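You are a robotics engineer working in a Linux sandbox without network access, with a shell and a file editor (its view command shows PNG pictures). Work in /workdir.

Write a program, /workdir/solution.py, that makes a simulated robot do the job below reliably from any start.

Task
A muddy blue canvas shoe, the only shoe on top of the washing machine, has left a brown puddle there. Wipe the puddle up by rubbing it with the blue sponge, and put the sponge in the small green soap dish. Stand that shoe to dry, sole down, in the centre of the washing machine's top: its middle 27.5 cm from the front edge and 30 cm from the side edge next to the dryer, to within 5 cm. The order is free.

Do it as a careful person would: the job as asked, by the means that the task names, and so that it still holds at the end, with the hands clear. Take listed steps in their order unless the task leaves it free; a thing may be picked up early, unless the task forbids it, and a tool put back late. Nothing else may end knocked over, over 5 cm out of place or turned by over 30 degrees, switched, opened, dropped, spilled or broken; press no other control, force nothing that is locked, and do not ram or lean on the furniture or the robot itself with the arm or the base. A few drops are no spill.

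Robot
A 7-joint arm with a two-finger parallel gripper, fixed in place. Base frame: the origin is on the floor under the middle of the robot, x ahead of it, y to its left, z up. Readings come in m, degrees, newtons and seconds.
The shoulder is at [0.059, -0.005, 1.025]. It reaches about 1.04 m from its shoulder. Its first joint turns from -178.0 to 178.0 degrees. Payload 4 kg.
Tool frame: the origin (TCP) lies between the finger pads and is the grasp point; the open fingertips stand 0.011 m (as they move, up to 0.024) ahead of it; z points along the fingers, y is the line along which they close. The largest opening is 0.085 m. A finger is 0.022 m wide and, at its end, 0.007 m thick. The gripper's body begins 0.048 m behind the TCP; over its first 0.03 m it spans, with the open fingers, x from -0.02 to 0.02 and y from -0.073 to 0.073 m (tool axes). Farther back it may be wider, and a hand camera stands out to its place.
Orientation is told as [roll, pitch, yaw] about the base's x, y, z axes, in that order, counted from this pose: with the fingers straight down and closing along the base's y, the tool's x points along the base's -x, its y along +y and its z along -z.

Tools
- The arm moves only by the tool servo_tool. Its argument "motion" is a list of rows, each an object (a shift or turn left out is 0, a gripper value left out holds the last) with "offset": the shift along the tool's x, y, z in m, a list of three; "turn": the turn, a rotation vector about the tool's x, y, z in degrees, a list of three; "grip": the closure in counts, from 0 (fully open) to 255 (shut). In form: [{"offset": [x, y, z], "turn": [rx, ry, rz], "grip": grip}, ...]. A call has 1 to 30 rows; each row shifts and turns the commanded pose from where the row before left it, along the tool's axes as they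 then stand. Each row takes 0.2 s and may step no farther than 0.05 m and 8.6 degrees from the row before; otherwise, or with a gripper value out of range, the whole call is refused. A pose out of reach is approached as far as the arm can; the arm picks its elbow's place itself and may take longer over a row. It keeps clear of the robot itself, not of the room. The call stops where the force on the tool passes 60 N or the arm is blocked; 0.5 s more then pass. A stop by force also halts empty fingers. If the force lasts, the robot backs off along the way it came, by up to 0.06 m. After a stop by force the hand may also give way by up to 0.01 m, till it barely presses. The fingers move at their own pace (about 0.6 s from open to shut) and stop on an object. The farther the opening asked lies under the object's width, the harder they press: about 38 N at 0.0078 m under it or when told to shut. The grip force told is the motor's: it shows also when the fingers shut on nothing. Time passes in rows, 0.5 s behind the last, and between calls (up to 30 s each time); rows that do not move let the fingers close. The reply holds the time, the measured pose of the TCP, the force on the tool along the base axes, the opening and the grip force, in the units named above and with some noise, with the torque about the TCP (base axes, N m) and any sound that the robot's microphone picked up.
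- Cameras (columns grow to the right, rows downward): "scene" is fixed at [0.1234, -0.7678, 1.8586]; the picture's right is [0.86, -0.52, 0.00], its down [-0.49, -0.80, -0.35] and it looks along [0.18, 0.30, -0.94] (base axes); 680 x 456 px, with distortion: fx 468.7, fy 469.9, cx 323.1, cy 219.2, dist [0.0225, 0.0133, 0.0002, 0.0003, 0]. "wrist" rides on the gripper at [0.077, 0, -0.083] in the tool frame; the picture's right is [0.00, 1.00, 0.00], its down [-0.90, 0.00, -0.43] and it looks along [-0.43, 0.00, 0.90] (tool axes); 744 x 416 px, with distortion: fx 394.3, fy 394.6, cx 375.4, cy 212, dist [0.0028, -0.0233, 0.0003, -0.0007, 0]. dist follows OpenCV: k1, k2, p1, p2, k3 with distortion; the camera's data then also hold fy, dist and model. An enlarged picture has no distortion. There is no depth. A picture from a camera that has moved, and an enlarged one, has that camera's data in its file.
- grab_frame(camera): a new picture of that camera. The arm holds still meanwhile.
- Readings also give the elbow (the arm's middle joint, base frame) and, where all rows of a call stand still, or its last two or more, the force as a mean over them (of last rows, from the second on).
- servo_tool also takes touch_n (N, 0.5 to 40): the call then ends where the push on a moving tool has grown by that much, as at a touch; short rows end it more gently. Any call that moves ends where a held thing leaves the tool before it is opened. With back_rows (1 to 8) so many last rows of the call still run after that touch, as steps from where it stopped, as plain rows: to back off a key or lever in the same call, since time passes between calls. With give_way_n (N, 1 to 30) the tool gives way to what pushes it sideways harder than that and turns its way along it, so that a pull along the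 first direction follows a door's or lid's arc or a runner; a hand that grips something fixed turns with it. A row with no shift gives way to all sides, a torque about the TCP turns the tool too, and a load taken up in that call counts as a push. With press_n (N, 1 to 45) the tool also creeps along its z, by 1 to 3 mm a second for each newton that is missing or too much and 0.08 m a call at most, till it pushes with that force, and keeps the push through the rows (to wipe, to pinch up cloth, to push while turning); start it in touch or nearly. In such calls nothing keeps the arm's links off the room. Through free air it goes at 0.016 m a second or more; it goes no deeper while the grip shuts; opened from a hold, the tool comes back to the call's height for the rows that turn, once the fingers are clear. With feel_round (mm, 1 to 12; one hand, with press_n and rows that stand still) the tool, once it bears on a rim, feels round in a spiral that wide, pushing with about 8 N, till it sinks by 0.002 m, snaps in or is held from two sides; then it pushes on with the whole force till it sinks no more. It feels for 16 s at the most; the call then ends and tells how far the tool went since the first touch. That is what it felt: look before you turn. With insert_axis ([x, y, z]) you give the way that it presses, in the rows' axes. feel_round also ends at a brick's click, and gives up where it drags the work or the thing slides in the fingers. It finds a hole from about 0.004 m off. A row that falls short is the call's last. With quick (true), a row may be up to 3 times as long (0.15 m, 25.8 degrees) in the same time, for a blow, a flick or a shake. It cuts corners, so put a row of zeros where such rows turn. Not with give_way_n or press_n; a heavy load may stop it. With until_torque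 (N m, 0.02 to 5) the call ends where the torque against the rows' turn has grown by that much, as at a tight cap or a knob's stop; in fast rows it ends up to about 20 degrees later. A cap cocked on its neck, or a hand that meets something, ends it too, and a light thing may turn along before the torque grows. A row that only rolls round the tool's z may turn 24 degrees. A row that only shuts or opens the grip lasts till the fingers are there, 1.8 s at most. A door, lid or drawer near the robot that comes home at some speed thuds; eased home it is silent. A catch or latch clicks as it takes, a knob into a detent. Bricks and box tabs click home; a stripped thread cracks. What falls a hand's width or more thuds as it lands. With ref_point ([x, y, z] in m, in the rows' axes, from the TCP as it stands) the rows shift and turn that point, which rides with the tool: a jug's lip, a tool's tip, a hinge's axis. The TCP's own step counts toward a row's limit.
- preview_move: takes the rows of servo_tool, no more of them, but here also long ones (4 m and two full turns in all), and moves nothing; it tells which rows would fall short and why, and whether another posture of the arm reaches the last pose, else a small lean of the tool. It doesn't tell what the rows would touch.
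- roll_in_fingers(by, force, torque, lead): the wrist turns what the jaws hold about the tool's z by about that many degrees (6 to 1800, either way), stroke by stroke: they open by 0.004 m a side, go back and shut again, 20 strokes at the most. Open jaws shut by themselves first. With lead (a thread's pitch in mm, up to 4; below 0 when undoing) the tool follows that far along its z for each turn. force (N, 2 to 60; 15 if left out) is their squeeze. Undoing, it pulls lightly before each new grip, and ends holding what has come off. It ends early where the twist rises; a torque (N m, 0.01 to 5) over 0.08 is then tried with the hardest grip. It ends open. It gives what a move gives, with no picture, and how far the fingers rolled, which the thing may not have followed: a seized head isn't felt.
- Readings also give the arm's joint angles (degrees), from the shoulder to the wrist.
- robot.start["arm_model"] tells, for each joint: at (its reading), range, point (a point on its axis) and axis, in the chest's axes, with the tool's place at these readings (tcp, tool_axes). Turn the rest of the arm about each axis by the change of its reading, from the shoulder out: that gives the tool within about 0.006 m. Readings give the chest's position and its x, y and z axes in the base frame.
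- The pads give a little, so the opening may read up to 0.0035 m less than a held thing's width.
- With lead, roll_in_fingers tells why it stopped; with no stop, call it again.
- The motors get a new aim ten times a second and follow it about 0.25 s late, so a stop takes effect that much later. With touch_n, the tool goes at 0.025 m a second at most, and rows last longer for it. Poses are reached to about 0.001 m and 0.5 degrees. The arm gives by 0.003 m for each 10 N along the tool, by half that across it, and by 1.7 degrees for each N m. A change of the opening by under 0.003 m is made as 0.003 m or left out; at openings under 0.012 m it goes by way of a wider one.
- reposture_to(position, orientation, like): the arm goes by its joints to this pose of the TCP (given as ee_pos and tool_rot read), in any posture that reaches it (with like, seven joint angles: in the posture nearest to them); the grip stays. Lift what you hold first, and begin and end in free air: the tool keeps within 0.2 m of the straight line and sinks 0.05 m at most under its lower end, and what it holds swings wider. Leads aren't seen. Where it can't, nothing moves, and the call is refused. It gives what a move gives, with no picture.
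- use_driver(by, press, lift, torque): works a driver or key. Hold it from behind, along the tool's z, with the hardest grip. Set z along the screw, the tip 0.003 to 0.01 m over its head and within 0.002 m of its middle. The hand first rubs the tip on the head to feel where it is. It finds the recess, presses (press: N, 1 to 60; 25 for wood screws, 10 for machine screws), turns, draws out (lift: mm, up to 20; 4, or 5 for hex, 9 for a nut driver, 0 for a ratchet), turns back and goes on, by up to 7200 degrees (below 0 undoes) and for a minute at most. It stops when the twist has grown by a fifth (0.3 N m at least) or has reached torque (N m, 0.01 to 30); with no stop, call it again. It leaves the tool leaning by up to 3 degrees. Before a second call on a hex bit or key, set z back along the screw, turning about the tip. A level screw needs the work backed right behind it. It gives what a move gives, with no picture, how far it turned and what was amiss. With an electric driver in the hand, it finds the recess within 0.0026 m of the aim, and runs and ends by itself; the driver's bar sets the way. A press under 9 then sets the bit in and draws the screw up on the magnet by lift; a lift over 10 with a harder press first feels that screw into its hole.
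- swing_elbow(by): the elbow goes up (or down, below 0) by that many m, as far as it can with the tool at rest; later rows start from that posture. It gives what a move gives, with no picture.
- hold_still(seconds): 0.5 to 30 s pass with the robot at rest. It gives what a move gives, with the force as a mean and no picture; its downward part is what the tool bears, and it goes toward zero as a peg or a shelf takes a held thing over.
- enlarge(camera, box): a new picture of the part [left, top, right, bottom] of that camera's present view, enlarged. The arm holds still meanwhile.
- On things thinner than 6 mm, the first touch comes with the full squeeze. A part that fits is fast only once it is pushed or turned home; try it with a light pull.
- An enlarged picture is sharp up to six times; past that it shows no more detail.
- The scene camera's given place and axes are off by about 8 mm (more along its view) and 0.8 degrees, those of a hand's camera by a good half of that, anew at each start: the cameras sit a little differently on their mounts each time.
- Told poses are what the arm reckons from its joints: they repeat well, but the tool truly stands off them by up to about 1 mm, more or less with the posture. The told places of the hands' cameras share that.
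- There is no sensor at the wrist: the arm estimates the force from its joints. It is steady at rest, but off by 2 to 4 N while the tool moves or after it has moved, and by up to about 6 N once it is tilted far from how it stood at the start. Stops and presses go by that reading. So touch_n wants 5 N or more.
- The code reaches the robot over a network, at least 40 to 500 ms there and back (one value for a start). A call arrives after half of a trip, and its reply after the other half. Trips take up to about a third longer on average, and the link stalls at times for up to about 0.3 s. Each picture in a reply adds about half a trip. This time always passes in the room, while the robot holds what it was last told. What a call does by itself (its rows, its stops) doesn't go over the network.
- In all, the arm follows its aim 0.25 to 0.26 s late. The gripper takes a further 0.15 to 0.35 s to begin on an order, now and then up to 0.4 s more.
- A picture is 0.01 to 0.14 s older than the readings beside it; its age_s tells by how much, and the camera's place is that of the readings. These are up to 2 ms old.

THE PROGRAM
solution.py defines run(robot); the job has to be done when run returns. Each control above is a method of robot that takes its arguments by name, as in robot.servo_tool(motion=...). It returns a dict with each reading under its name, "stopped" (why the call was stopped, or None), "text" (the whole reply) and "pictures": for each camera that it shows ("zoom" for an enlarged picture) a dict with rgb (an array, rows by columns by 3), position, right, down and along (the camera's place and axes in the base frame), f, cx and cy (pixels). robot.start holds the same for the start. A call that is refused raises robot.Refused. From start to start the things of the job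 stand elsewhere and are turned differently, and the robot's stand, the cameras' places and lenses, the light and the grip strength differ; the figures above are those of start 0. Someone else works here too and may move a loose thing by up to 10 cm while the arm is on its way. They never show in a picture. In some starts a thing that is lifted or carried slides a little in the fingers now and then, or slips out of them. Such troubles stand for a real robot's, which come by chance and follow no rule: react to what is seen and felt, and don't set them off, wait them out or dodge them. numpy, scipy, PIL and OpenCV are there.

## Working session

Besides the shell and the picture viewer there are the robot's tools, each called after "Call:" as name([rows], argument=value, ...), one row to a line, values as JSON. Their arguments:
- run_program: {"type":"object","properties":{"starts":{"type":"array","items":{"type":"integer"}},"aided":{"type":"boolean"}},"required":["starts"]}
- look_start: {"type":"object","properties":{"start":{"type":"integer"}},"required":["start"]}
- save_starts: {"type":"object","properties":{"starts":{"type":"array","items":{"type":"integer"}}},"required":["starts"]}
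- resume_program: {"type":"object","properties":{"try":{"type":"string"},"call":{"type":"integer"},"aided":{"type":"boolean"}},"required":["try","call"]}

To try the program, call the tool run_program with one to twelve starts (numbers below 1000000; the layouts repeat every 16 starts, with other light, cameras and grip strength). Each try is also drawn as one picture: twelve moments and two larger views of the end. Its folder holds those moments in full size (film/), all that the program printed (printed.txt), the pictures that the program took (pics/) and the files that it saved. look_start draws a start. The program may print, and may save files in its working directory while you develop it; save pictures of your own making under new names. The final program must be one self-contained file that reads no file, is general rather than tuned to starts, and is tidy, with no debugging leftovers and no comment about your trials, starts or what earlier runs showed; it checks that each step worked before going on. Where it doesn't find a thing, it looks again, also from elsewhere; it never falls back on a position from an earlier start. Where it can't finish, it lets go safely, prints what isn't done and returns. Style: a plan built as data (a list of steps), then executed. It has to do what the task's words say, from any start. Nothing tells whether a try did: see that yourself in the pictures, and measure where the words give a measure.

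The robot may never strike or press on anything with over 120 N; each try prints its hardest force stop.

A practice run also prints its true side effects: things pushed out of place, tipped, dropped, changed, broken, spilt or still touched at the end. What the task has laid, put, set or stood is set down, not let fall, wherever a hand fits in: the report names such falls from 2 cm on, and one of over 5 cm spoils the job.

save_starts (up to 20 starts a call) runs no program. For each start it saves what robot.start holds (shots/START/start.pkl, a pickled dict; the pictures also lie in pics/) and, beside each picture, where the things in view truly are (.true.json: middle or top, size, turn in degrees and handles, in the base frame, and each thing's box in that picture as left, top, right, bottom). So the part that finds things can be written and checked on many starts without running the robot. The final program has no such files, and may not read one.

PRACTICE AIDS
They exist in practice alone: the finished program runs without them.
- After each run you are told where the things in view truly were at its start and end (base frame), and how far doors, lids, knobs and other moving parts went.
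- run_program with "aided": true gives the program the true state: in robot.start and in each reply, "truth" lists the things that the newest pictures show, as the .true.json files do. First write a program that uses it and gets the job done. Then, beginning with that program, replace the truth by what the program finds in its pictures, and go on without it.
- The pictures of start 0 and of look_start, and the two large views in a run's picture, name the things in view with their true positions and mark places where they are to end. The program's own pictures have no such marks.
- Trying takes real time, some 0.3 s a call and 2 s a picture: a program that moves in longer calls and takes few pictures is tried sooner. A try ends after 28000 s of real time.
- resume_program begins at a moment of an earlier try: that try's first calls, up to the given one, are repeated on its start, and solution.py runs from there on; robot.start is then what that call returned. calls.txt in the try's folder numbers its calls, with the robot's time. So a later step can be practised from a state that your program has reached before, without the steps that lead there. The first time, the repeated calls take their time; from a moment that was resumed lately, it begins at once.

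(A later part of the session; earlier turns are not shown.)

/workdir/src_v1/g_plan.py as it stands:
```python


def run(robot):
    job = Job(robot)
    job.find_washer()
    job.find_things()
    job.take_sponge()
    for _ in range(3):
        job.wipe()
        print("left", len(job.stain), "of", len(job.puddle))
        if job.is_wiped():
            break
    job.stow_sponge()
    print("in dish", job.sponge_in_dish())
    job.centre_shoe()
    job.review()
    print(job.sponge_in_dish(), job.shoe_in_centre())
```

```bash
cd /workdir && cat src/f_job.py src/g_plan.py
```

```text
# ----------------------------------------------------------------------------------------- job

LOOKOUTS = np.array([[0.0, -0.20, 0.25, 90, 25, 0], [0.0, -0.13, 0.24, 90, 45, 0],
                     [0.13, -0.17, 0.23, 90, 35, 0], [-0.13, -0.17, 0.23, 90, 35, 0]])
SHELF_BOARD = np.array([[x, y, SHELF_UNDERSIDE + 0.03] for x in (-0.5, 0.8) for y in (SHELF_FRONT, 0.6)])
DISH_FLOOR = 0.005
SPONGE_OPENING, SPONGE_SQUEEZE, SPONGE_RELEASE = 0.074, 0.043, 0.067
SPONGE_PRESS, RUBBING_ROUNDS = 0.008, 2
SHOE_WAIST, SHOE_GRIP_HEIGHT, SHOE_LIFT = -0.012, 0.054, 0.016
WORKING_ROOM = 0.035


class Job:
    """What is known about the washer's top, and the actions that change it."""

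    def __init__(self, robot):
        self.arm = Arm(robot)
        self.scene_washer = None
        self.washer_found = False
        self.poses = {SPONGE: None, DISH: None, SHOE: None}
        self.pods = np.empty((0, 2))
        self.puddle = np.empty((0, 2))
        self.stain = np.empty((0, 2))
        self.load = None
        self.reviewed = False

    # Looking.

    def look(self):
        """Bring the things' poses up to date by the hand camera; one that has gone is forgotten."""
        view = self.arm.wrist_view(self.arm.picture("wrist"), self.load_outline())
        for shape, known in self.poses.items():
            if not self.holds(shape):
                evidence = Evidence(view, shape, self.standing_height(shape))
                pose = evidence.best_pose(known)
                if pose is not None or known is None or evidence.rules_out(known):
                    self.poses[shape] = pose
        self.note_pods(view)
        return view

    def look_from_afar(self):
        """Find what is missing in the scene camera, which is less exact."""
        view = View(self.arm.picture("scene"), self.scene_washer)
        view.hide([SHELF_BOARD])
        view.classify(view.on_top())
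        for shape in self.missing(*self.poses):
            self.poses[shape] = Evidence(view, shape).best_pose()
        self.note_pods(view)

    def note_pods(self, view):
        pods = cv2.erode((view.colours["pods"] & view.on_top(0.03)).astype(np.uint8), None, iterations=2)
        self.pods = np.vstack([self.pods, view.ground(np.argwhere(pods)[::10, ::-1], 0.025)[:, :2]])

    def load_outline(self):
        """Pieces, in tool axes, that surely cover the load in a picture."""
        if self.load is None:
            return []
        centre = self.load.cloud.mean(axis=0)
        return [centre + 1.2 * (piece - centre) for piece in self.load.pieces]

    def standing_height(self, shape):
        sponge, dish = self.poses[SPONGE], self.poses[DISH]
        if shape is not SPONGE or sponge is None or dish is None:
            return 0.0
        return DISH_FLOOR if np.linalg.norm(sponge[:2] - dish[:2]) < 0.05 else 0.0

    def standing(self, *ignored):
        """A cloud of points for each thing that is known to stand on the top."""
        return [placed(shape.cloud, pose) + [0, 0, self.standing_height(shape)]
                for shape, pose in self.poses.items()
                if pose is not None and shape not in ignored and not self.holds(shape)]

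    def missing(self, *shapes):
        return [shape for shape in shapes if self.poses[shape] is None]

    def require(self, *shapes):
        """Look for those of these things whose pose is not known, from one place after another."""
        for lookout in LOOKOUTS:
            if self.missing(*shapes):
                self.look_from_afar()
            if self.missing(*shapes):
                self.travel(lookout)
                self.look()
        if self.missing(*shapes):
            raise Trouble("not found: " + ", ".join(shape.name for shape in self.missing(*shapes)))

    def bare_top(self, view):
        """The pixels that show the top itself, with no thing and no glare on it."""
        covered = cv2.dilate(view.silhouette(self.standing()), None, iterations=5).astype(bool)
        return view.usable & view.on_top(-0.005) & ~covered & (view.rgb.min(axis=2) < 250)

    def side_views(self, point):
        """For either side, a low hand pose from which a point shows beside the held sponge."""
        obstacles, here = self.obstacles(), self.arm.hand

        def cost(hand):
            overhang = (abs(hand[:2]) - [TOP_WIDTH / 2 - 0.07, TOP_DEPTH / 2 - 0.07]).max()
            return (self.arm.strain(hand) + 10 * hand[2] + 20 * max(overhang, 0)
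                    + 3 * shortfall(self.gap(obstacles, hand, SPONGE_SQUEEZE), 0.015)
                    + np.linalg.norm(hand[:2] - here[:2]) + abs(hand[3] - here[3]) / 200)

        def view_from(side):
            return min((self.load.hand_for(placed(np.array([-0.04, side, 0]), (*point[:2], heading)),
                                           height, heading)
                        for heading, height in product(range(50, 131, 20), (0.04, 0.07, 0.11))), key=cost)

        return sorted(map(view_from, (0.115, -0.115)), key=cost)

    # Keeping clear.

    def obstacles(self, *ignored):
        """A tree of points on everything that stands on the top."""
        tub = [tub_cloud(self.pods)] if len(self.pods) else []
        return cKDTree(np.vstack(self.standing(*ignored) + tub + [[0.0, 0.0, -1.0]]))

    def gap(self, obstacles, hand, opening):
        """The distance, up to 0.03, of the hand and its load from the obstacles."""
        cloud = hand_cloud(opening)
        if self.load is not None:
            cloud = np.vstack([cloud, self.load.cloud])
        points = in_room(cloud, hand)
        return nearest(obstacles, points[points[:, 2] < 0.13], 0.03)

    def travel(self, target, step=0.035):
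        """Go to a hand pose by the lowest way that is clear."""
        start, obstacles, opening = self.arm.hand, self.obstacles(), self.arm.opening
        wanted = 0.012 if self.load else 0.02

        def risk(hand):
            return self.arm.strain(hand) + 2 * shortfall(self.gap(obstacles, hand, opening), wanted)

        def route_risk(route):
            total = 0.0
            for a, b in zip([start] + route, route):
                count = int(max(np.linalg.norm(b[:3] - a[:3]) / 0.012, np.linalg.norm(b[3:] - a[3:]) / 5))
                total += sum(risk(hand) ** 2 for hand in np.linspace(a, b, count + 2)[1:])
            return total

        routes, inward = [(0.0, [target])], np.array([0, -0.08, 0, 0, 0, 0])
        for rise in (0.0, 0.02, 0.04, 0.07, 0.11):
            level = max(start[2], target[2]) + rise
            up, over = (np.r_[hand[:2], level, hand[3:]] for hand in (start, target))
            routes.append((0.2 + 15 * rise, [up, over, target]))
            routes.append((0.4 + 15 * rise, [up, (up + over) / 2 + inward, over, target]))
            routes.append((0.6 + 15 * rise, [up + inward, over + inward, target]))
        best, least = None, np.inf
        for effort, route in routes:
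            if effort < least and (cost := effort + route_risk(route)) < least:
                best, least = route, cost
        self.arm.go(best, step)

    # Taking and leaving.

    def holds(self, shape):
        return self.load is not None and self.load.shape is shape

    def grasp_for(self, shape):
        """The best hand pose at which to shut the fingers on a thing, and the risk that it bears."""
        pose, obstacles = self.poses[shape], self.obstacles(shape)
        opening = SPONGE_OPENING if shape is SPONGE else FULL_OPENING
        heights = (0.034, 0.042, 0.048) if shape is SPONGE else (SHOE_GRIP_HEIGHT,)
        in_dish = self.standing_height(shape) > 0
        leans = (0, -7, 7) if in_dish else (0, -7, 7, -14, 14)
        options = []
        for turn, tilt, lean, z in product((0, 180), range(10, 36, 5), leans, heights):
            hand = np.array([pose[0], pose[1], z, self.arm.unwound(pose[2] + turn, pose), tilt, lean])
            if shape is SHOE:
                hand[:2] = placed(np.array([SHOE_WAIST, 0, 0]), pose)[:2]
            else:
                hand[:2] -= 0.015 * hand_axes(hand)[:2, 2]
            if in_dish:
                hand = kept_above(hand, opening, DISH.height + 0.002)
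            twist = max(abs(hand[3] - self.arm.bearing(pose)) - 80, 0) / 30
            shallowness = 60 * (hand[2] - heights[0])
            options.append((abs(tilt - 20) / 60 + abs(lean) / 25 + shallowness + twist, hand))
        best, least = None, np.inf
        for effort, hand in sorted(options, key=lambda option: option[0]):
            if effort >= least:
                break
            way_in = np.linspace(hand, self.hover(shape, hand), 6)
            risk = (2 * max(map(self.arm.strain, way_in))
                    + 2 * shortfall(min(self.gap(obstacles, h, opening) for h in way_in[:4]), 0.005))
            if effort + risk < least:
                best, least = (hand, risk), effort + risk
        return best

    def hover(self, shape, grasp):
        """Where the hand stands to see a thing whole before it goes in, leaning if the reach asks."""
        hand = raised(drawn_back(grasp, 0.08), 0.025) if shape is SPONGE else drawn_back(grasp, 0.12)
        return min((hand + [0, 0, 0, 0, 0, lean] for lean in (0, -6, 6, -12, 12)), key=self.arm.strain)

    def reach_for(self, shape):
        """Bring the open fingers round a thing, looking on the way that all is still in its place."""
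        self.let_go()
        self.reviewed = False
        things = [thing for thing, pose in self.poses.items() if thing is shape or pose is not None]
        for _ in range(5):
            self.require(*things)
            hover = self.hover(shape, self.grasp_for(shape)[0])
            self.travel(hover)
            self.arm.open_to(SPONGE_OPENING if shape is SPONGE else FULL_OPENING)
            self.look()
            if self.missing(*things):
                continue
            grasp, risk = self.grasp_for(shape)
            change = self.hover(shape, grasp) - hover
            if np.linalg.norm(change[:3]) > 0.025 or abs(change[3]) > 12:
                continue
            if risk > 2.5:
                raise Trouble(f"there is no room to take the {shape.name}")
            hover = self.hover(shape, grasp)
            if self.go_in(shape, [(hover + grasp) / 2, grasp]):
                return grasp
            self.arm.follow([hover], 0.02)
            self.poses[shape] = None
            self.look()
        raise Trouble(f"the {shape.name} could not be reached")

    def go_in(self, shape, stations):
        """Feel the way in; False where the fingers meet something or the thing has moved."""
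        for station in stations:
            if self.arm.follow([station], 0.008, touch_n=9):
                return False
            view = self.arm.wrist_view(self.arm.picture("wrist"))
            if Evidence(view, shape, self.standing_height(shape)).rules_out(self.poses[shape]):
                return False
        return True

    def lift(self, grasp, by):
        """Raise the load from its grasp, and level it where the reach allows."""
        level = np.r_[raised(grasp, by)[:5], 0.0]
        self.arm.follow([level if self.arm.strain(level) < 0.5 else raised(grasp, by)], 0.007, start=grasp)
        self.check_load()

    def check_load(self):
        """Make sure that the load sits in the fingers as it should; if not, leave it."""
        shape = self.load.shape
        if not self.arm.grips():
            self.let_go()
            raise Trouble(f"the {shape.name} has left the fingers")
        if shape is SPONGE and not self.measure_sponge():
            self.let_go()
            raise Trouble("the sponge sits badly in the fingers")

    def measure_sponge(self):
        """Find the sponge's seat in the fingers from its far end; False if it is not there."""
        picture, hand = self.arm.picture("wrist"), self.arm.hand
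        view = self.arm.wrist_view(picture)
        view.usable[int(view.project(in_room(np.array([0.03, 0.0, 0.0]), hand))[0, 1]):] = False
        evidence = Evidence(view.classify(view.on_top()), SQUEEZED_SPONGE)
        # The fit is made as if the hand held the sponge level.
        level = np.r_[hand[:4], self.load.tilt, 0.0]
        view.origin = in_room(in_hand(view.origin, hand), level)
        view.axes = view.axes @ hand_axes(hand) @ hand_axes(level).T
        pose, z = self.load.pose_at(level)
        fit, _ = climb(lambda p: evidence.merit(p[:3], p[3]), np.r_[pose, z], [0.004, 0.004, 4, 0.004], 5)
        evidence.z = fit[3]
        if evidence.compare(fit[:3])[0] < 0.75 or abs(fit[3] - z) > 0.02:
            return False
        self.load = Load(SPONGE, level, fit[:3], fit[3])
        return True

    def release(self, opening):
        """Open the fingers where the load stands, draw back and look at it."""
        shape, hand = self.load.shape, self.arm.hand
        self.load, self.poses[shape] = None, None
        self.arm.open_to(opening)
        self.arm.go([drawn_back(hand, 0.03), self.hover(shape, hand)], 0.015)
        self.look()

    def let_go(self):
        """Set down whatever is held on the nearest free spot, and open the fingers."""
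        if self.load is None:
            return
        opening = SPONGE_OPENING if self.holds(SPONGE) else FULL_OPENING
        if self.arm.grips():
            # The load may hang lower than it is known to: it is raised, and all the way down is felt.
            self.arm.follow([raised(self.arm.hand, 0.015)], 0.007)
            hand, obstacles = self.arm.hand, self.obstacles()
            spots = [self.load.pose_at(hand)[0], *product(np.arange(-0.21, 0.22, 0.03),
                                                          np.arange(-0.14, 0.05, 0.03))]
            aim = min((self.load.hand_for(np.array(spot), 0.0, hand[3]) for spot in spots),
                      key=lambda h: np.linalg.norm(h[:2] - hand[:2]) + self.arm.strain(h)
                      + shortfall(self.gap(obstacles, h, opening), 0.012))
            self.travel(raised(aim, max(hand[2] - aim[2], 0.012)), 0.015)
            self.arm.follow([raised(aim, -0.002)], 0.004, touch_n=8)
        self.release(opening)

    # The washer and its things.

    def sight_washer(self):
        """The washer's rough pose from the scene camera, or else from the hand, turned that way."""
        arm, picture = self.arm, self.arm.picture("scene")
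        washer = find_washer(picture)
        if washer is None:
            arm.washer = np.zeros(3)
            middle = View(picture, arm.washer).middle()
            arm.turn_to(np.r_[0.8 * middle[:2], 0.27, direction(middle), 30, 0])
            washer = find_washer(arm.picture("wrist"))
        if washer is None:
            raise Trouble("not found: washer")
        return washer

    def find_washer(self):
        """Find the top, set the hand camera right and refine the top's pose with that camera."""
        arm = self.arm
        arm.washer = self.scene_washer = self.sight_washer()
        arm.open_to(FULL_OPENING)
        arm.turn_to(LOOKOUTS[1])
        views = []
        for lookout in LOOKOUTS[1::-1]:
            arm.go([lookout])
            arm.call("hold_still", seconds=0.5)
            picture = arm.picture("wrist")
            view = View(picture, arm.washer)
            views.append((view.classify(view.on_top()), arm.hand, arm.reading["gripper_width"]))
        arm.camera_shift = camera_shift(views)
        shift = about_z(arm.washer[2]) @ hand_axes(arm.hand) @ arm.camera_shift
        washer = find_washer(picture, shift, arm.washer)
        if washer is None:
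            raise Trouble("the washer's edges do not show in the hand camera")
        arm.washer, self.washer_found = washer, True

    def survey(self):
        """Look the whole top over for the things and for mud."""
        for count, lookout in enumerate(LOOKOUTS, 1):
            self.travel(lookout)
            view = self.look()
            mud = patches(view, view.colours["mud"] & self.bare_top(view), 1e-4)
            if len(mud) > len(self.stain):
                self.puddle, self.stain = np.vstack([self.puddle, mud]), mud
            if count >= 2 and self.knows_puddle():
                return
        raise Trouble("not found: puddle")

    def find_things(self):
        self.require(SPONGE, DISH, SHOE)

    # The sponge.

    def take_sponge(self):
        grasp = self.reach_for(SPONGE)
        self.arm.open_to(SPONGE_SQUEEZE)
        z = self.standing_height(SPONGE)
        # The fingers swing forward as they shut, and press the sponge down a little.
        self.load = Load(SPONGE, self.arm.hand, self.poses[SPONGE], z - 0.004)
        self.lift(grasp, 0.02)
        if z > 0:
            # In the dish only its upper edge can be had, so it is set down to be taken afresh.
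            self.let_go()

    def strokes(self, load, heading):
        """Hand poses that rub the load over the stain lane by lane, and the share that they miss."""
        obstacles, frame = self.obstacles(SPONGE), (0, 0, heading + load.yaw)
        stain = unplaced(np.c_[self.stain, np.zeros(len(self.stain))], frame)[:, :2]
        middle, half = (stain.max(axis=0) + stain.min(axis=0)) / 2, np.ptp(stain, axis=0) / 2
        stroke, spread = max(half[0] - 0.012, 0.03), max(half[1] - 0.011, 0.006)
        cloud = np.vstack([hand_cloud(SPONGE_SQUEEZE), load.cloud])

        def hand_at(along, across):
            place = placed(np.r_[middle + [along, across], 0], frame)
            return kept_above(load.hand_for(place, -SPONGE_PRESS, heading), SPONGE_SQUEEZE, 0.004)

        def is_free(across):
            hands = [hand_at(along, across) for along in np.linspace(-stroke, stroke, 5)]
            return all(nearest(obstacles, in_room(cloud, hand), 0.01) > 0.004
                       and self.arm.strain(hand) < 1 for hand in hands)

        free = [across for across in np.linspace(-spread, spread, 13) if is_free(across)]
        if not free:
            return [], 1.0
        lanes = np.linspace(min(free), max(free), int((max(free) - min(free)) / 0.016) + 2)
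        lanes = [min(free, key=lambda across: abs(across - lane)) for lane in lanes]
        missed = (abs(stain[:, 1, None] - middle[1] - lanes).min(axis=1) > 0.026).mean()
        return [hand_at(end * stroke, lane) for lane in lanes for end in (1, -1, 1)], missed

    def best_strokes(self, load):
        best = ([], 1.0)
        for turn in (0, -20, 20, -45, 45, -70):
            if best[1] > 0:
                best = min(best, self.strokes(load, 90 - wrap(load.yaw, 180) + turn), key=lambda o: o[1])
        return best

    def wipe(self):
        """Rub the stain and look at what is left; a grip that does no good is given up."""
        path, _ = self.best_strokes(self.load)
        if not path:
            raise Trouble("there is no room to wipe")
        self.travel(raised(path[0], SPONGE_PRESS + 0.015), 0.02)
        self.check_load()
        self.look()
        path, _ = self.best_strokes(self.load)
        if not path or not self.knows_things():
            raise Trouble("something has moved")
        self.travel(raised(path[0], SPONGE_PRESS + 0.008), 0.01)
        self.arm.follow(path[:1], 0.005, touch_n=14)
        stopped = self.arm.follow((path[1:] + path[-2::-1]) * RUBBING_ROUNDS, 0.016, start=path[0])
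        self.arm.follow([raised(self.arm.hand, SPONGE_PRESS + 0.012)], 0.01)
        self.check_load()
        if stopped:
            raise Trouble(f"the arm was stopped: {stopped}")
        before, middle = len(self.stain), (self.puddle.min(axis=0) + self.puddle.max(axis=0)) / 2
        self.inspect_puddle(self.side_views(middle), 1.5e-5)
        if len(self.stain) > 0.8 * before:
            self.let_go()
            raise Trouble("the rubbing did not take the mud up")

    def inspect_puddle(self, viewpoints, least_area):
        """Look at where the puddle was, from elsewhere if much is hidden, and note what is left."""
        unseen, left = self.puddle, np.empty((0, 2))
        for viewpoint in viewpoints:
            self.travel(viewpoint, 0.02)
            view = self.look()
            bare = self.bare_top(view)
            found = patches(view, muddy(view) & bare, least_area)
            left = np.vstack([left, found[cKDTree(self.puddle).query(found)[0] < 0.03]])
            unseen = unseen[cKDTree(patches(view, bare, 0)).query(unseen)[0] > 0.0015]
            if len(unseen) < 0.25 * len(self.puddle):
                self.stain = left
                return
        self.stain = np.vstack([left, unseen])

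    def dish_approach(self):
        """The hand pose that lays the sponge in the dish, slanted no more than the reach asks.

        The fingertips stay above the rim, or they would wedge in the dish as they open.
        """
        dish, obstacles, load = self.poses[DISH], self.obstacles(DISH), self.load

        def cost(hand):
            slant = abs(hand[4] - load.tilt) / 20 + abs(hand[5]) / 25
            twist = max(abs(hand[3] - self.arm.bearing(dish)) - 80, 0) / 30
            strain = max(self.arm.strain(raised(hand, rise)) for rise in (0, 0.04))
            crowding = shortfall(self.gap(obstacles, hand, SPONGE_RELEASE), 0.008)
            return slant + twist + 2 * strain + 2 * crowding

        headings = [self.arm.unwound(dish[2] + turn - load.yaw, dish) for turn in (0, 180)]
        aim = min((load.hand_for(dish, DISH_FLOOR, *slant)
                   for slant in product(headings, (0, -5, 5, 10), range(-20, 21, 5))), key=cost)
        return kept_above(aim, SPONGE_RELEASE, DISH.height + 0.004)

    def sight_dish(self):
        """Find the dish afresh from close by, from one side or else the other."""
        expected = self.poses[DISH]
        for viewpoint in self.side_views(expected):
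            self.poses[DISH] = expected
            self.travel(viewpoint, 0.02)
            self.check_load()
            self.poses[DISH] = None
            self.look()
            if not self.missing(DISH):
                break
        if self.missing(DISH) or np.linalg.norm(self.poses[DISH][:2] - expected[:2]) > 0.03:
            raise Trouble("the dish does not show where it was")

    def stow_sponge(self):
        """Hold the sponge over the dish, look that both are as they were, and lower it in."""
        self.sight_dish()
        self.travel(raised(self.dish_approach(), 0.03), 0.015)
        self.check_load()
        self.look()
        if self.missing(DISH):
            raise Trouble("the dish does not show where it was")
        aim = self.dish_approach()
        self.travel(raised(aim, 0.026), 0.01)
        self.arm.follow([aim], 0.005, touch_n=8)
        self.poses[DISH] = None
        self.release(SPONGE_RELEASE)

    # The shoe.

    def shoe_place(self, load, places, turns, has_room):
        """The hand pose that stands the shoe at the best of these places, given as (x, y, effort)."""
        obstacles, yaw = self.obstacles(SHOE), self.poses[SHOE][2]
        low = SHOE.cloud[SHOE.cloud[:, 2] < 0.04]
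        options = sorted((effort + abs(turn) / 40, x, y, yaw + turn)
                         for (x, y, effort), turn in product(places, turns))
        best, least = None, np.inf
        for effort, *pose in options:
            if effort >= least:
                break
            points = placed(low, pose)
            if (abs(points[:, :2]) > [TOP_WIDTH / 2 - 0.012, TOP_DEPTH / 2 - 0.012]).any():
                continue
            gap = nearest(obstacles, points, 0.03)
            if gap < 0.006 or not has_room(pose):
                continue
            hand = load.hand_for(pose, 0.0, pose[2] - load.yaw)
            cost = (effort + 3 * shortfall(gap, 0.02) + 3 * self.arm.strain(hand)
                    + 2 * shortfall(self.gap(obstacles, hand, FULL_OPENING), 0.008)
                    + max(abs(hand[3] - self.arm.bearing(hand)) - 100, 0) / 15)
            if cost < least:
                best, least = hand, cost
        return best

    def move_shoe(self, places, turns, has_room=lambda pose: True):
        """Take the shoe by its waist, carry it low and stand it in the best of these places."""
        grasp = self.reach_for(SHOE)
        aim = self.shoe_place(Load(SHOE, grasp, self.poses[SHOE], 0.0), places, turns, has_room)
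        if aim is None:
            self.arm.follow([self.hover(SHOE, grasp)], 0.02)
            raise Trouble("there is no room for the shoe")
        self.arm.open_to(0.0)
        # The fingers swing forward as they shut, and push the hand up a little.
        rise = self.arm.hand[2] - grasp[2]
        self.load = Load(SHOE, raised(grasp, rise), self.poses[SHOE], 0.0)
        self.lift(grasp, rise + SHOE_LIFT)
        self.travel(raised(aim, rise + SHOE_LIFT), 0.015)
        self.check_load()
        self.arm.follow([raised(aim, rise - 0.003)], 0.004, touch_n=9)
        self.release(FULL_OPENING)

    def centre_shoe(self):
        grid = np.arange(-0.04, 0.0401, 0.005)
        places = [(SHOE_GOAL[0] + x, SHOE_GOAL[1] + y, (np.hypot(x, y) / 0.02) ** 2)
                  for x, y in product(grid, grid) if np.hypot(x, y) < SHOE_TOLERANCE - 0.008]
        self.move_shoe(places, range(-90, 91, 10))

    def distance_from_work(self, shoe):
        """How far the shoe, at this pose, is from the stain and the sponge."""
        work = np.vstack([self.stain] + [cloud[::5, :2] for cloud in self.standing(SHOE, DISH)])
        return nearest(cKDTree(work), placed(SHOE.cloud[::5], shoe)[:, :2], 0.05)

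    def move_shoe_aside(self):
        here = self.poses[SHOE]
        places = [(x, y, np.hypot(x - here[0], y - here[1]) / 0.05)
                  for x, y in product(np.arange(-0.24, 0.241, 0.015), np.arange(-0.135, 0.1, 0.015))]
        self.move_shoe(places, (0, -15, 15, -30, 30),
                       lambda pose: self.distance_from_work(pose) > WORKING_ROOM)

    def review(self):
        """Draw back with empty fingers and find everything afresh."""
        self.let_go()
        self.travel(LOOKOUTS[0])
        self.poses = dict.fromkeys(self.poses)
        self.survey()
        self.find_things()
        self.inspect_puddle(LOOKOUTS[[0, 2]], 6e-5)
        self.reviewed = True

    # What holds.

    def knows_washer(self):
        return self.washer_found

    def knows_puddle(self):
        return len(self.puddle) > 0

    def knows_things(self):
        return not self.missing(SPONGE, DISH, SHOE)

    def shoe_leaves_room(self):
        """Whether the sponge can be taken and the stain rubbed with the shoe where it is."""
        if self.distance_from_work(self.poses[SHOE]) > WORKING_ROOM - 0.008:
            return True
        load, risk = self.load, 0.0
        if not self.holds(SPONGE):
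            grasp, risk = self.grasp_for(SPONGE)
            load = Load(SPONGE, grasp, self.poses[SPONGE], 0.0)
        return risk < 1 and (len(self.stain) == 0 or self.best_strokes(load)[1] < 0.01)

    def holds_sponge(self):
        return self.holds(SPONGE) and self.arm.grips()

    def is_wiped(self):
        return self.knows_puddle() and len(self.stain) == 0

    def sponge_in_dish(self):
        if self.holds(SPONGE) or self.missing(SPONGE, DISH):
            return False
        sponge, dish = self.poses[SPONGE], self.poses[DISH]
        along, across, _ = unplaced(np.r_[sponge[:2], 0], dish)
        return abs(along) < 0.014 and abs(across) < 0.012 and abs(wrap(sponge[2] - dish[2], 180)) < 15

    def shoe_in_centre(self):
        if self.holds(SHOE) or self.missing(SHOE):
            return False
        return np.linalg.norm(self.poses[SHOE][:2] - SHOE_GOAL) < SHOE_TOLERANCE - 0.006

    def is_reviewed(self):
        return self.reviewed


# ---------------------------------------------------------------------------------------- plan

@dataclass(frozen=True)
class Step:
    """An action, the test that tells that it is done, how often to try it and what it needs first."""
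    name: str
    action: Callable[[Job], None]
    done: Callable[[Job], bool]
    tries: int
    needs: tuple = ()


FIND_WASHER = Step("find the washer's top", Job.find_washer, Job.knows_washer, 3)
FIND_PUDDLE = Step("find the puddle", Job.survey, Job.knows_puddle, 2)
FIND_THINGS = Step("find the sponge, the dish and the shoe", Job.find_things, Job.knows_things, 12)
MAKE_ROOM = Step("move the shoe out of the sponge's way", Job.move_shoe_aside, Job.shoe_leaves_room, 6)
TAKE_SPONGE = Step("pick up the sponge", Job.take_sponge, Job.holds_sponge, 12)

PLAN = [
    Step("wipe up the puddle", Job.wipe, Job.is_wiped, 8,
         (FIND_WASHER, FIND_PUDDLE, FIND_THINGS, MAKE_ROOM, TAKE_SPONGE)),
    Step("put the sponge in the soap dish", Job.stow_sponge, Job.sponge_in_dish, 8,
         (FIND_WASHER, FIND_THINGS, MAKE_ROOM, TAKE_SPONGE)),
    Step("stand the shoe in the centre", Job.centre_shoe, Job.shoe_in_centre, 10,
         (FIND_WASHER, FIND_THINGS)),
    Step("draw back and look the work over", Job.review, Job.is_reviewed, 4, (FIND_WASHER,)),
]


def next_step(job, tries):
    """The first step of the plan that is not done, or its first unmet need, with tries left."""
    for step in PLAN:
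        if tries[step] < step.tries and not step.done(job):
            due = next((need for need in step.needs if not need.done(job)), step)
            if tries[due] < due.tries:
                return due
    return None


def attempt(robot, job, name, action):
    """Run an action; where it goes wrong, say why."""
    try:
        action(job)
    except (Trouble, robot.Refused) as trouble:
        print(f"{name}: {trouble}")


def run(robot):
    job, tries = Job(robot), Counter()
    while (step := next_step(job, tries)) is not None:
        tries[step] += 1
        attempt(robot, job, step.name, step.action)
    attempt(robot, job, "let go", Job.let_go)
    undone = [step.name for step in PLAN if not step.done(job)]
    print("not done: " + "; ".join(undone) if undone else "done")
```

View /workdir/runs/023_start5009/film.png

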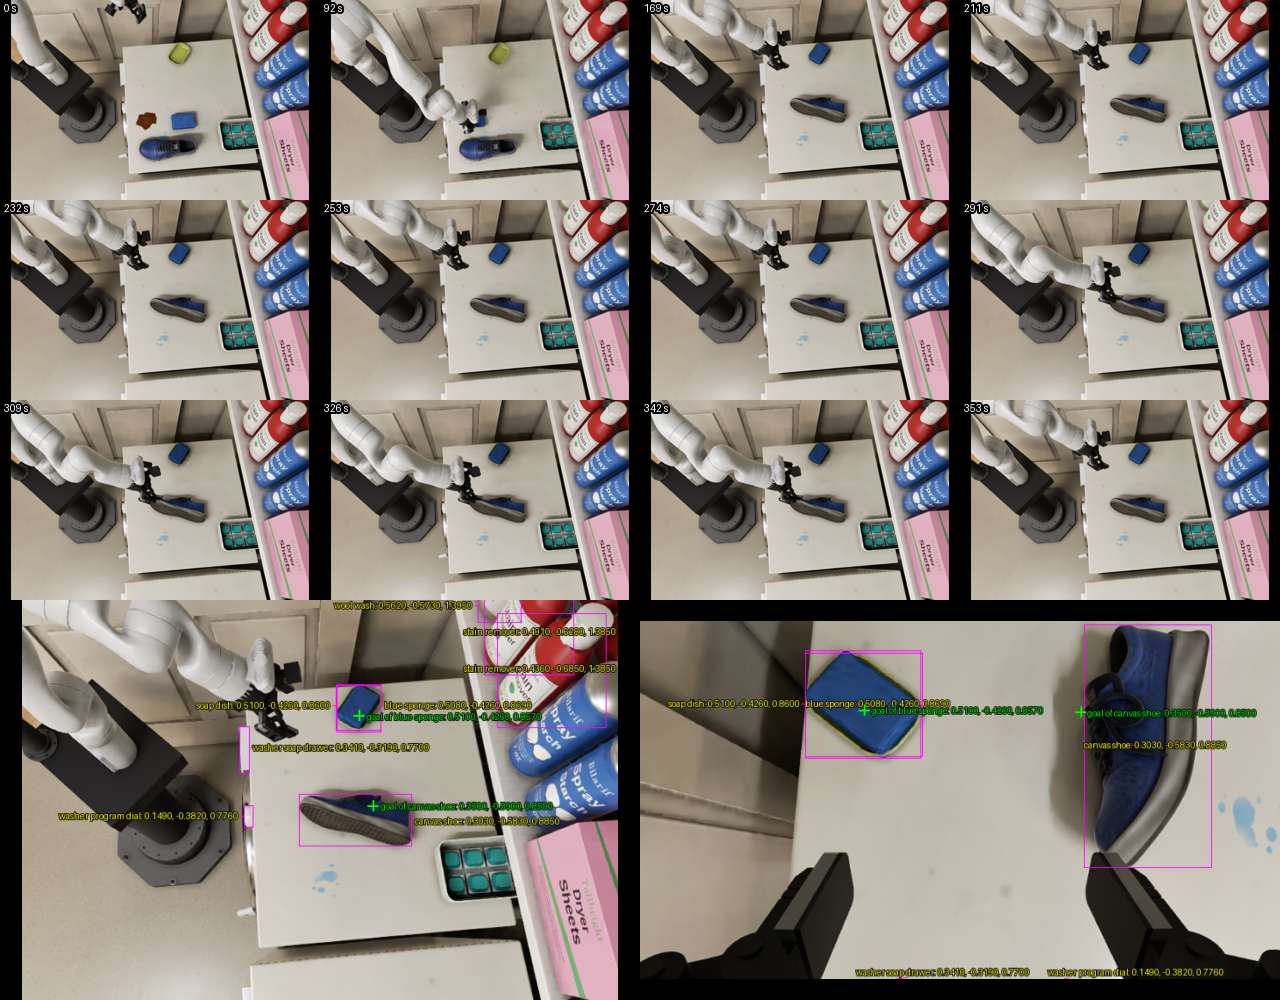

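```bash
cd /workdir && cat mont.py; cat src/b_shapes.py; python mont.py 2 runs/023_start5009/pics/0{74,77,80,82,90,93}_wrist.png
```

```text
import sys,cv2,numpy as np,glob
def mont(files,out,cols=2,w=744,h=420):
    ims=[]
    for f in files:
        im=cv2.imread(f); s=min(w/im.shape[1],h/im.shape[0]); im=cv2.resize(im,None,fx=s,fy=s,interpolation=cv2.INTER_AREA)
        c=np.zeros((h,w,3),np.uint8); c[:im.shape[0],:im.shape[1]]=im; cv2.putText(c,f.split('/')[-1][:-4],(5,18),0,.6,(0,0,255),2); ims.append(c)
    while len(ims)%cols: ims.append(ims[0]*0)
    cv2.imwrite(out,np.vstack([np.hstack(ims[i:i+cols]) for i in range(0,len(ims),cols)]))
if __name__=='__main__':
    cols=int(sys.argv[1]); w=min(744,1600//cols)
    mont(sys.argv[2:],'pics/m.png',cols,w,int(w*420/744))


# -------------------------------------------------------------------------------------- shapes

class Shape:
    """A thing's form: convex pieces for its coloured part and a cloud of points for all of it."""

    def __init__(self, name, rings, period, hidden_by=(), whole=None):
        self.name, self.period, self.hidden_by = name, period, hidden_by
        self.pieces = [np.r_[a, b] for a, b in zip(rings, rings[1:])]
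        self.cloud = skin(whole or rings)
        self.height = self.cloud[:, 2].max()
        self.area = cv2.contourArea(cv2.convexHull(self.cloud[:, :2].astype(np.float32)))

    def at(self, pose, z=0.0):
        return [placed(piece, pose) + [0, 0, z] for piece in self.pieces]


def capped(rings):
    """The rings of an upright body, closed at the top."""
    return rings + [rings[-1] * [0, 0, 1] + np.r_[rings[-1][:, :2].mean(axis=0), 0]]


def shoe_rings(with_sole):
    """Cross-sections from heel to toe, from x, height and half widths at welt, flank and top."""
    sections = np.array([[-117, 78, 10, 11, 5], [-108, 81, 18, 18, 17], [-85, 71, 26, 30, 25],
                         [-40, 69, 25, 29, 25], [-20, 84, 25, 28, 23], [10, 74, 32, 31, 14],
                         [55, 48, 43, 37, 18], [95, 44, 37, 30, 15], [118, 39, 18, 14, 4]]) / 1000
    rings = []
    for x, height, welt, flank, top in sections:
        side = [(welt, 0.024), (flank, 0.011 + 0.55 * height), (top, height)]
        if with_sole:
            x, side = 1.06 * x, [(welt + 0.006, 0.0), (welt + 0.006, 0.024)] + side[1:]
        rings.append(np.array([(x, y, z) for y, z in side] + [(x, -y, z) for y, z in side[::-1]]))
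    return rings


def sponge_rings(width):
    return capped([rounded_ring(0.095, width, 0.004, z) for z in (0.001, 0.030)])


SPONGE = Shape("sponge", sponge_rings(0.060), 180, ("shoe", "dish"))
SQUEEZED_SPONGE = Shape("sponge", sponge_rings(0.0575), 180)
DISH = Shape("dish", [rounded_ring(0.100, 0.065, 0.018, 0.0), rounded_ring(0.115, 0.080, 0.024, 0.02)],
             180, ("shoe",))
SHOE = Shape("shoe", shoe_rings(False), 360, whole=shoe_rings(True))
SHOE_TOE = np.vstack(shoe_rings(False)[6:8])


def fingertip(opening):
    """How far ahead of the TCP the fingertips stand; they swing forward as they close."""
    return np.sqrt(0.0575 ** 2 - (opening / 2 - 0.0055) ** 2) - 0.033


def finger_rings(opening, grow=0.0):
    """Cross-sections of both fingers, from the tip back, in tool axes."""
    sections = [(0.0, 0.011, 0.0, 0.007), (0.012, 0.011, 0.0, 0.011), (0.036, 0.013, 0.0, 0.014),
                (0.046, 0.014, -0.004, 0.031), (0.075, 0.020, -0.020, 0.031)]
    rings = [rounded_ring(2 * (half + grow), outer - inner + 2 * grow, 0.0,
                          fingertip(opening) + grow - back)[::5] + [0, (opening + inner + outer) / 2, 0]
             for back, half, inner, outer in sections]
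    return rings, [ring * [1, -1, 1] for ring in rings]


def finger_pieces(opening, grow):
    return [np.r_[a, b] for rings in finger_rings(opening, grow) for a, b in zip(rings, rings[1:])]


def block(length, width, x, near, far):
    """Points on a part of the hand that lies between near and far behind the TCP."""
    rings = [rounded_ring(length, width, 0.01, -back) + [x, 0, 0] for back in (far, near)]
    return skin(capped(rings), 0.012)


HAND_BODY = np.vstack([block(0.04, 0.08, 0.0, 0.048, 0.078), block(0.09, 0.09, 0.0, 0.078, 0.36),
                       block(0.04, 0.04, 0.08, 0.075, 0.12), block(0.04, 0.04, -0.06, 0.08, 0.13),
                       block(0.06, 0.09, 0.06, 0.14, 0.19)])


@lru_cache(maxsize=None)
def hand_cloud(opening):
    return np.vstack([HAND_BODY] + [skin(rings) for rings in finger_rings(opening)])


def kept_above(hand, opening, level):
    """The hand pose, raised as far as it takes to keep the fingertips above level."""
    return raised(hand, max(level - in_room(hand_cloud(opening), hand)[:, 2].min(), 0.0))
```

```bash
cd /workdir && python mont.py 2 runs/023_start5009/pics/0{74,77,80,82,90,93}_wrist.png; ls -la pics/m.png; cat devtail.py; cat build.sh
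```

```text
-rw-r--r-- 1 agent agent 2622693 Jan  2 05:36 pics/m.png


import pickle as _pk, time as _tm, traceback as _tb
np.set_printoptions(precision=4,suppress=True,linewidth=200)
_LOG=open('log.txt','w'); _truth={}; _J=[]
def _p(*a): print(*a,file=_LOG,flush=True)
_call=Arm.call
def _c(self,tool,**k):
    r=_call(self,tool,**k); self.n=getattr(self,'n',0)+1
    for t in r.get('truth',[]): _truth[t['name']]=t
    if tool=='servo_tool':
        _p(self.n,'  move',len(k['motion']),k['motion'][0].get('grip',''),'t',r['time_s'],self.hand.round(3),'F',r['contact_force'],'w',r['gripper_width'],r['finger_force'],'q',np.round(r['joint angles']).astype(int).tolist(),r['stopped'] or '',[l for l in r['text'].split('\n') if 'sound' in l or 'heard' in l or 'thud' in l] or '')
    elif tool=='grab_frame': _p(self.n,'  pic',k['camera'])
    return r
Arm.call=_c
_N={'sponge':'blue sponge','dish':'soap dish','shoe':'canvas shoe'}
def _true(job,shape):
    t=_truth.get(_N[shape.name])
    if t is None: return None
    p=job.arm.from_base(t['centre'])
    if 'corners' in t:
        co=np.array(t['corners']); d=co[0]-co[1]+co[3]-co[2]; yaw=np.degrees(np.arctan2(d[1],d[0]))
    else: yaw=t['yaw']
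    return np.r_[p[:2],yaw-job.arm.washer[2],p[2]]
def _mk(_look):
  def _l(self):
    v=_look(self); s=''
    for sh,p in self.poses.items():
        if self.holds(sh): continue
        t=_true(self,sh)
        s+=f' {sh.name} '+('None' if p is None else str(p.round(3)))
        if p is not None and t is not None: e=p-t[:3]; s+=' e(%.0f,%.0f,%.0f)'%(e[0]*1e3,e[1]*1e3,wrap(e[2],sh.period))
    _p('     look',s); return v
  return _l
Job.look=_mk(Job.look); Job.look_from_afar=_mk(Job.look_from_afar)
_ft=fit_top
def fit_top(*a):
    r=_ft(*a); _p('       top',r); return r
_cl=climb
def climb(m,s,st,h):
    r=_cl(m,s,st,h)
    if list(st)==[0.0008]*3: _p('       calib',r)
    return r
_cmp=Evidence.compare
def _cc(self,pose):
    r=_cmp(self,pose); _J[:]=[r]; return r
Evidence.compare=_cc
_ms=Job.measure_sponge
def _m(self):
    r=_ms(self); t=_true(self,SPONGE); s=''
    if t is not None and r: p,z=self.load.pose_at(self.arm.hand); e=p-t[:3]; s=' e(%.1f,%.1f,%.0f) z %.1f'%(e[0]*1e3,e[1]*1e3,wrap(e[2],180),(z+.015-t[3])*1e3)
    _p('     held',r,self.load.base,round(self.load.yaw,1),round(_J[0][0],2),s); return r
Job.measure_sponge=_m
_ro=Evidence.rules_out
def _r(self,pose):
    r=_ro(self,pose); o,s=self.compare(pose)
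    if s>.15: _p('       cmp',self.shape.name,round(o,2),round(s,2),'OUT' if r else '')
    return r
Evidence.rules_out=_r
_mud=muddy; _k=[0]
def muddy(view):
    m=_mud(view); _k[0]+=1; im=view.rgb[:,:,::-1].copy(); im2=im.copy(); im2[m&view.usable]=(255,0,255); im2[~view.usable]//=2
    cv2.imwrite(f'mud{_k[0]}.png',np.hstack([im,im2])); return m
for _n in('inspect_puddle','let_go','reach_for'):
    def _w(f,n=_n):
        def g(self,*a,**k):
            _p('  --',n)
            try: return f(self,*a,**k)
            finally:
                if n=='inspect_puddle': _p('   stain',len(self.stain),'of',len(self.puddle))
        return g
    setattr(Job,_n,_w(getattr(Job,_n)))
_att=attempt
def attempt(robot,job,name,action):
    _p('==',name); t=_tm.process_time()
    def a(j):
        try: action(j)
        except Exception as e: _p('== TROUBLE',name,repr(e)[:200]); raise
    _att(robot,job,name,a)
    if 'washer' in name: _p('   washer',job.arm.washer,'scene',job.scene_washer,'shift',job.arm.camera_shift)
    _p('   cpu',round(_tm.process_time()-t,1))
#!/bin/bash
cd /workdir; if [ "$1" = dev ]; then cat src/*.py devtail.py $2 > solution.py; else cat src/*.py > solution.py; fi; python3 -c "import ast;ast.parse(open('/workdir/solution.py').read())"; wc -l solution.py
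```

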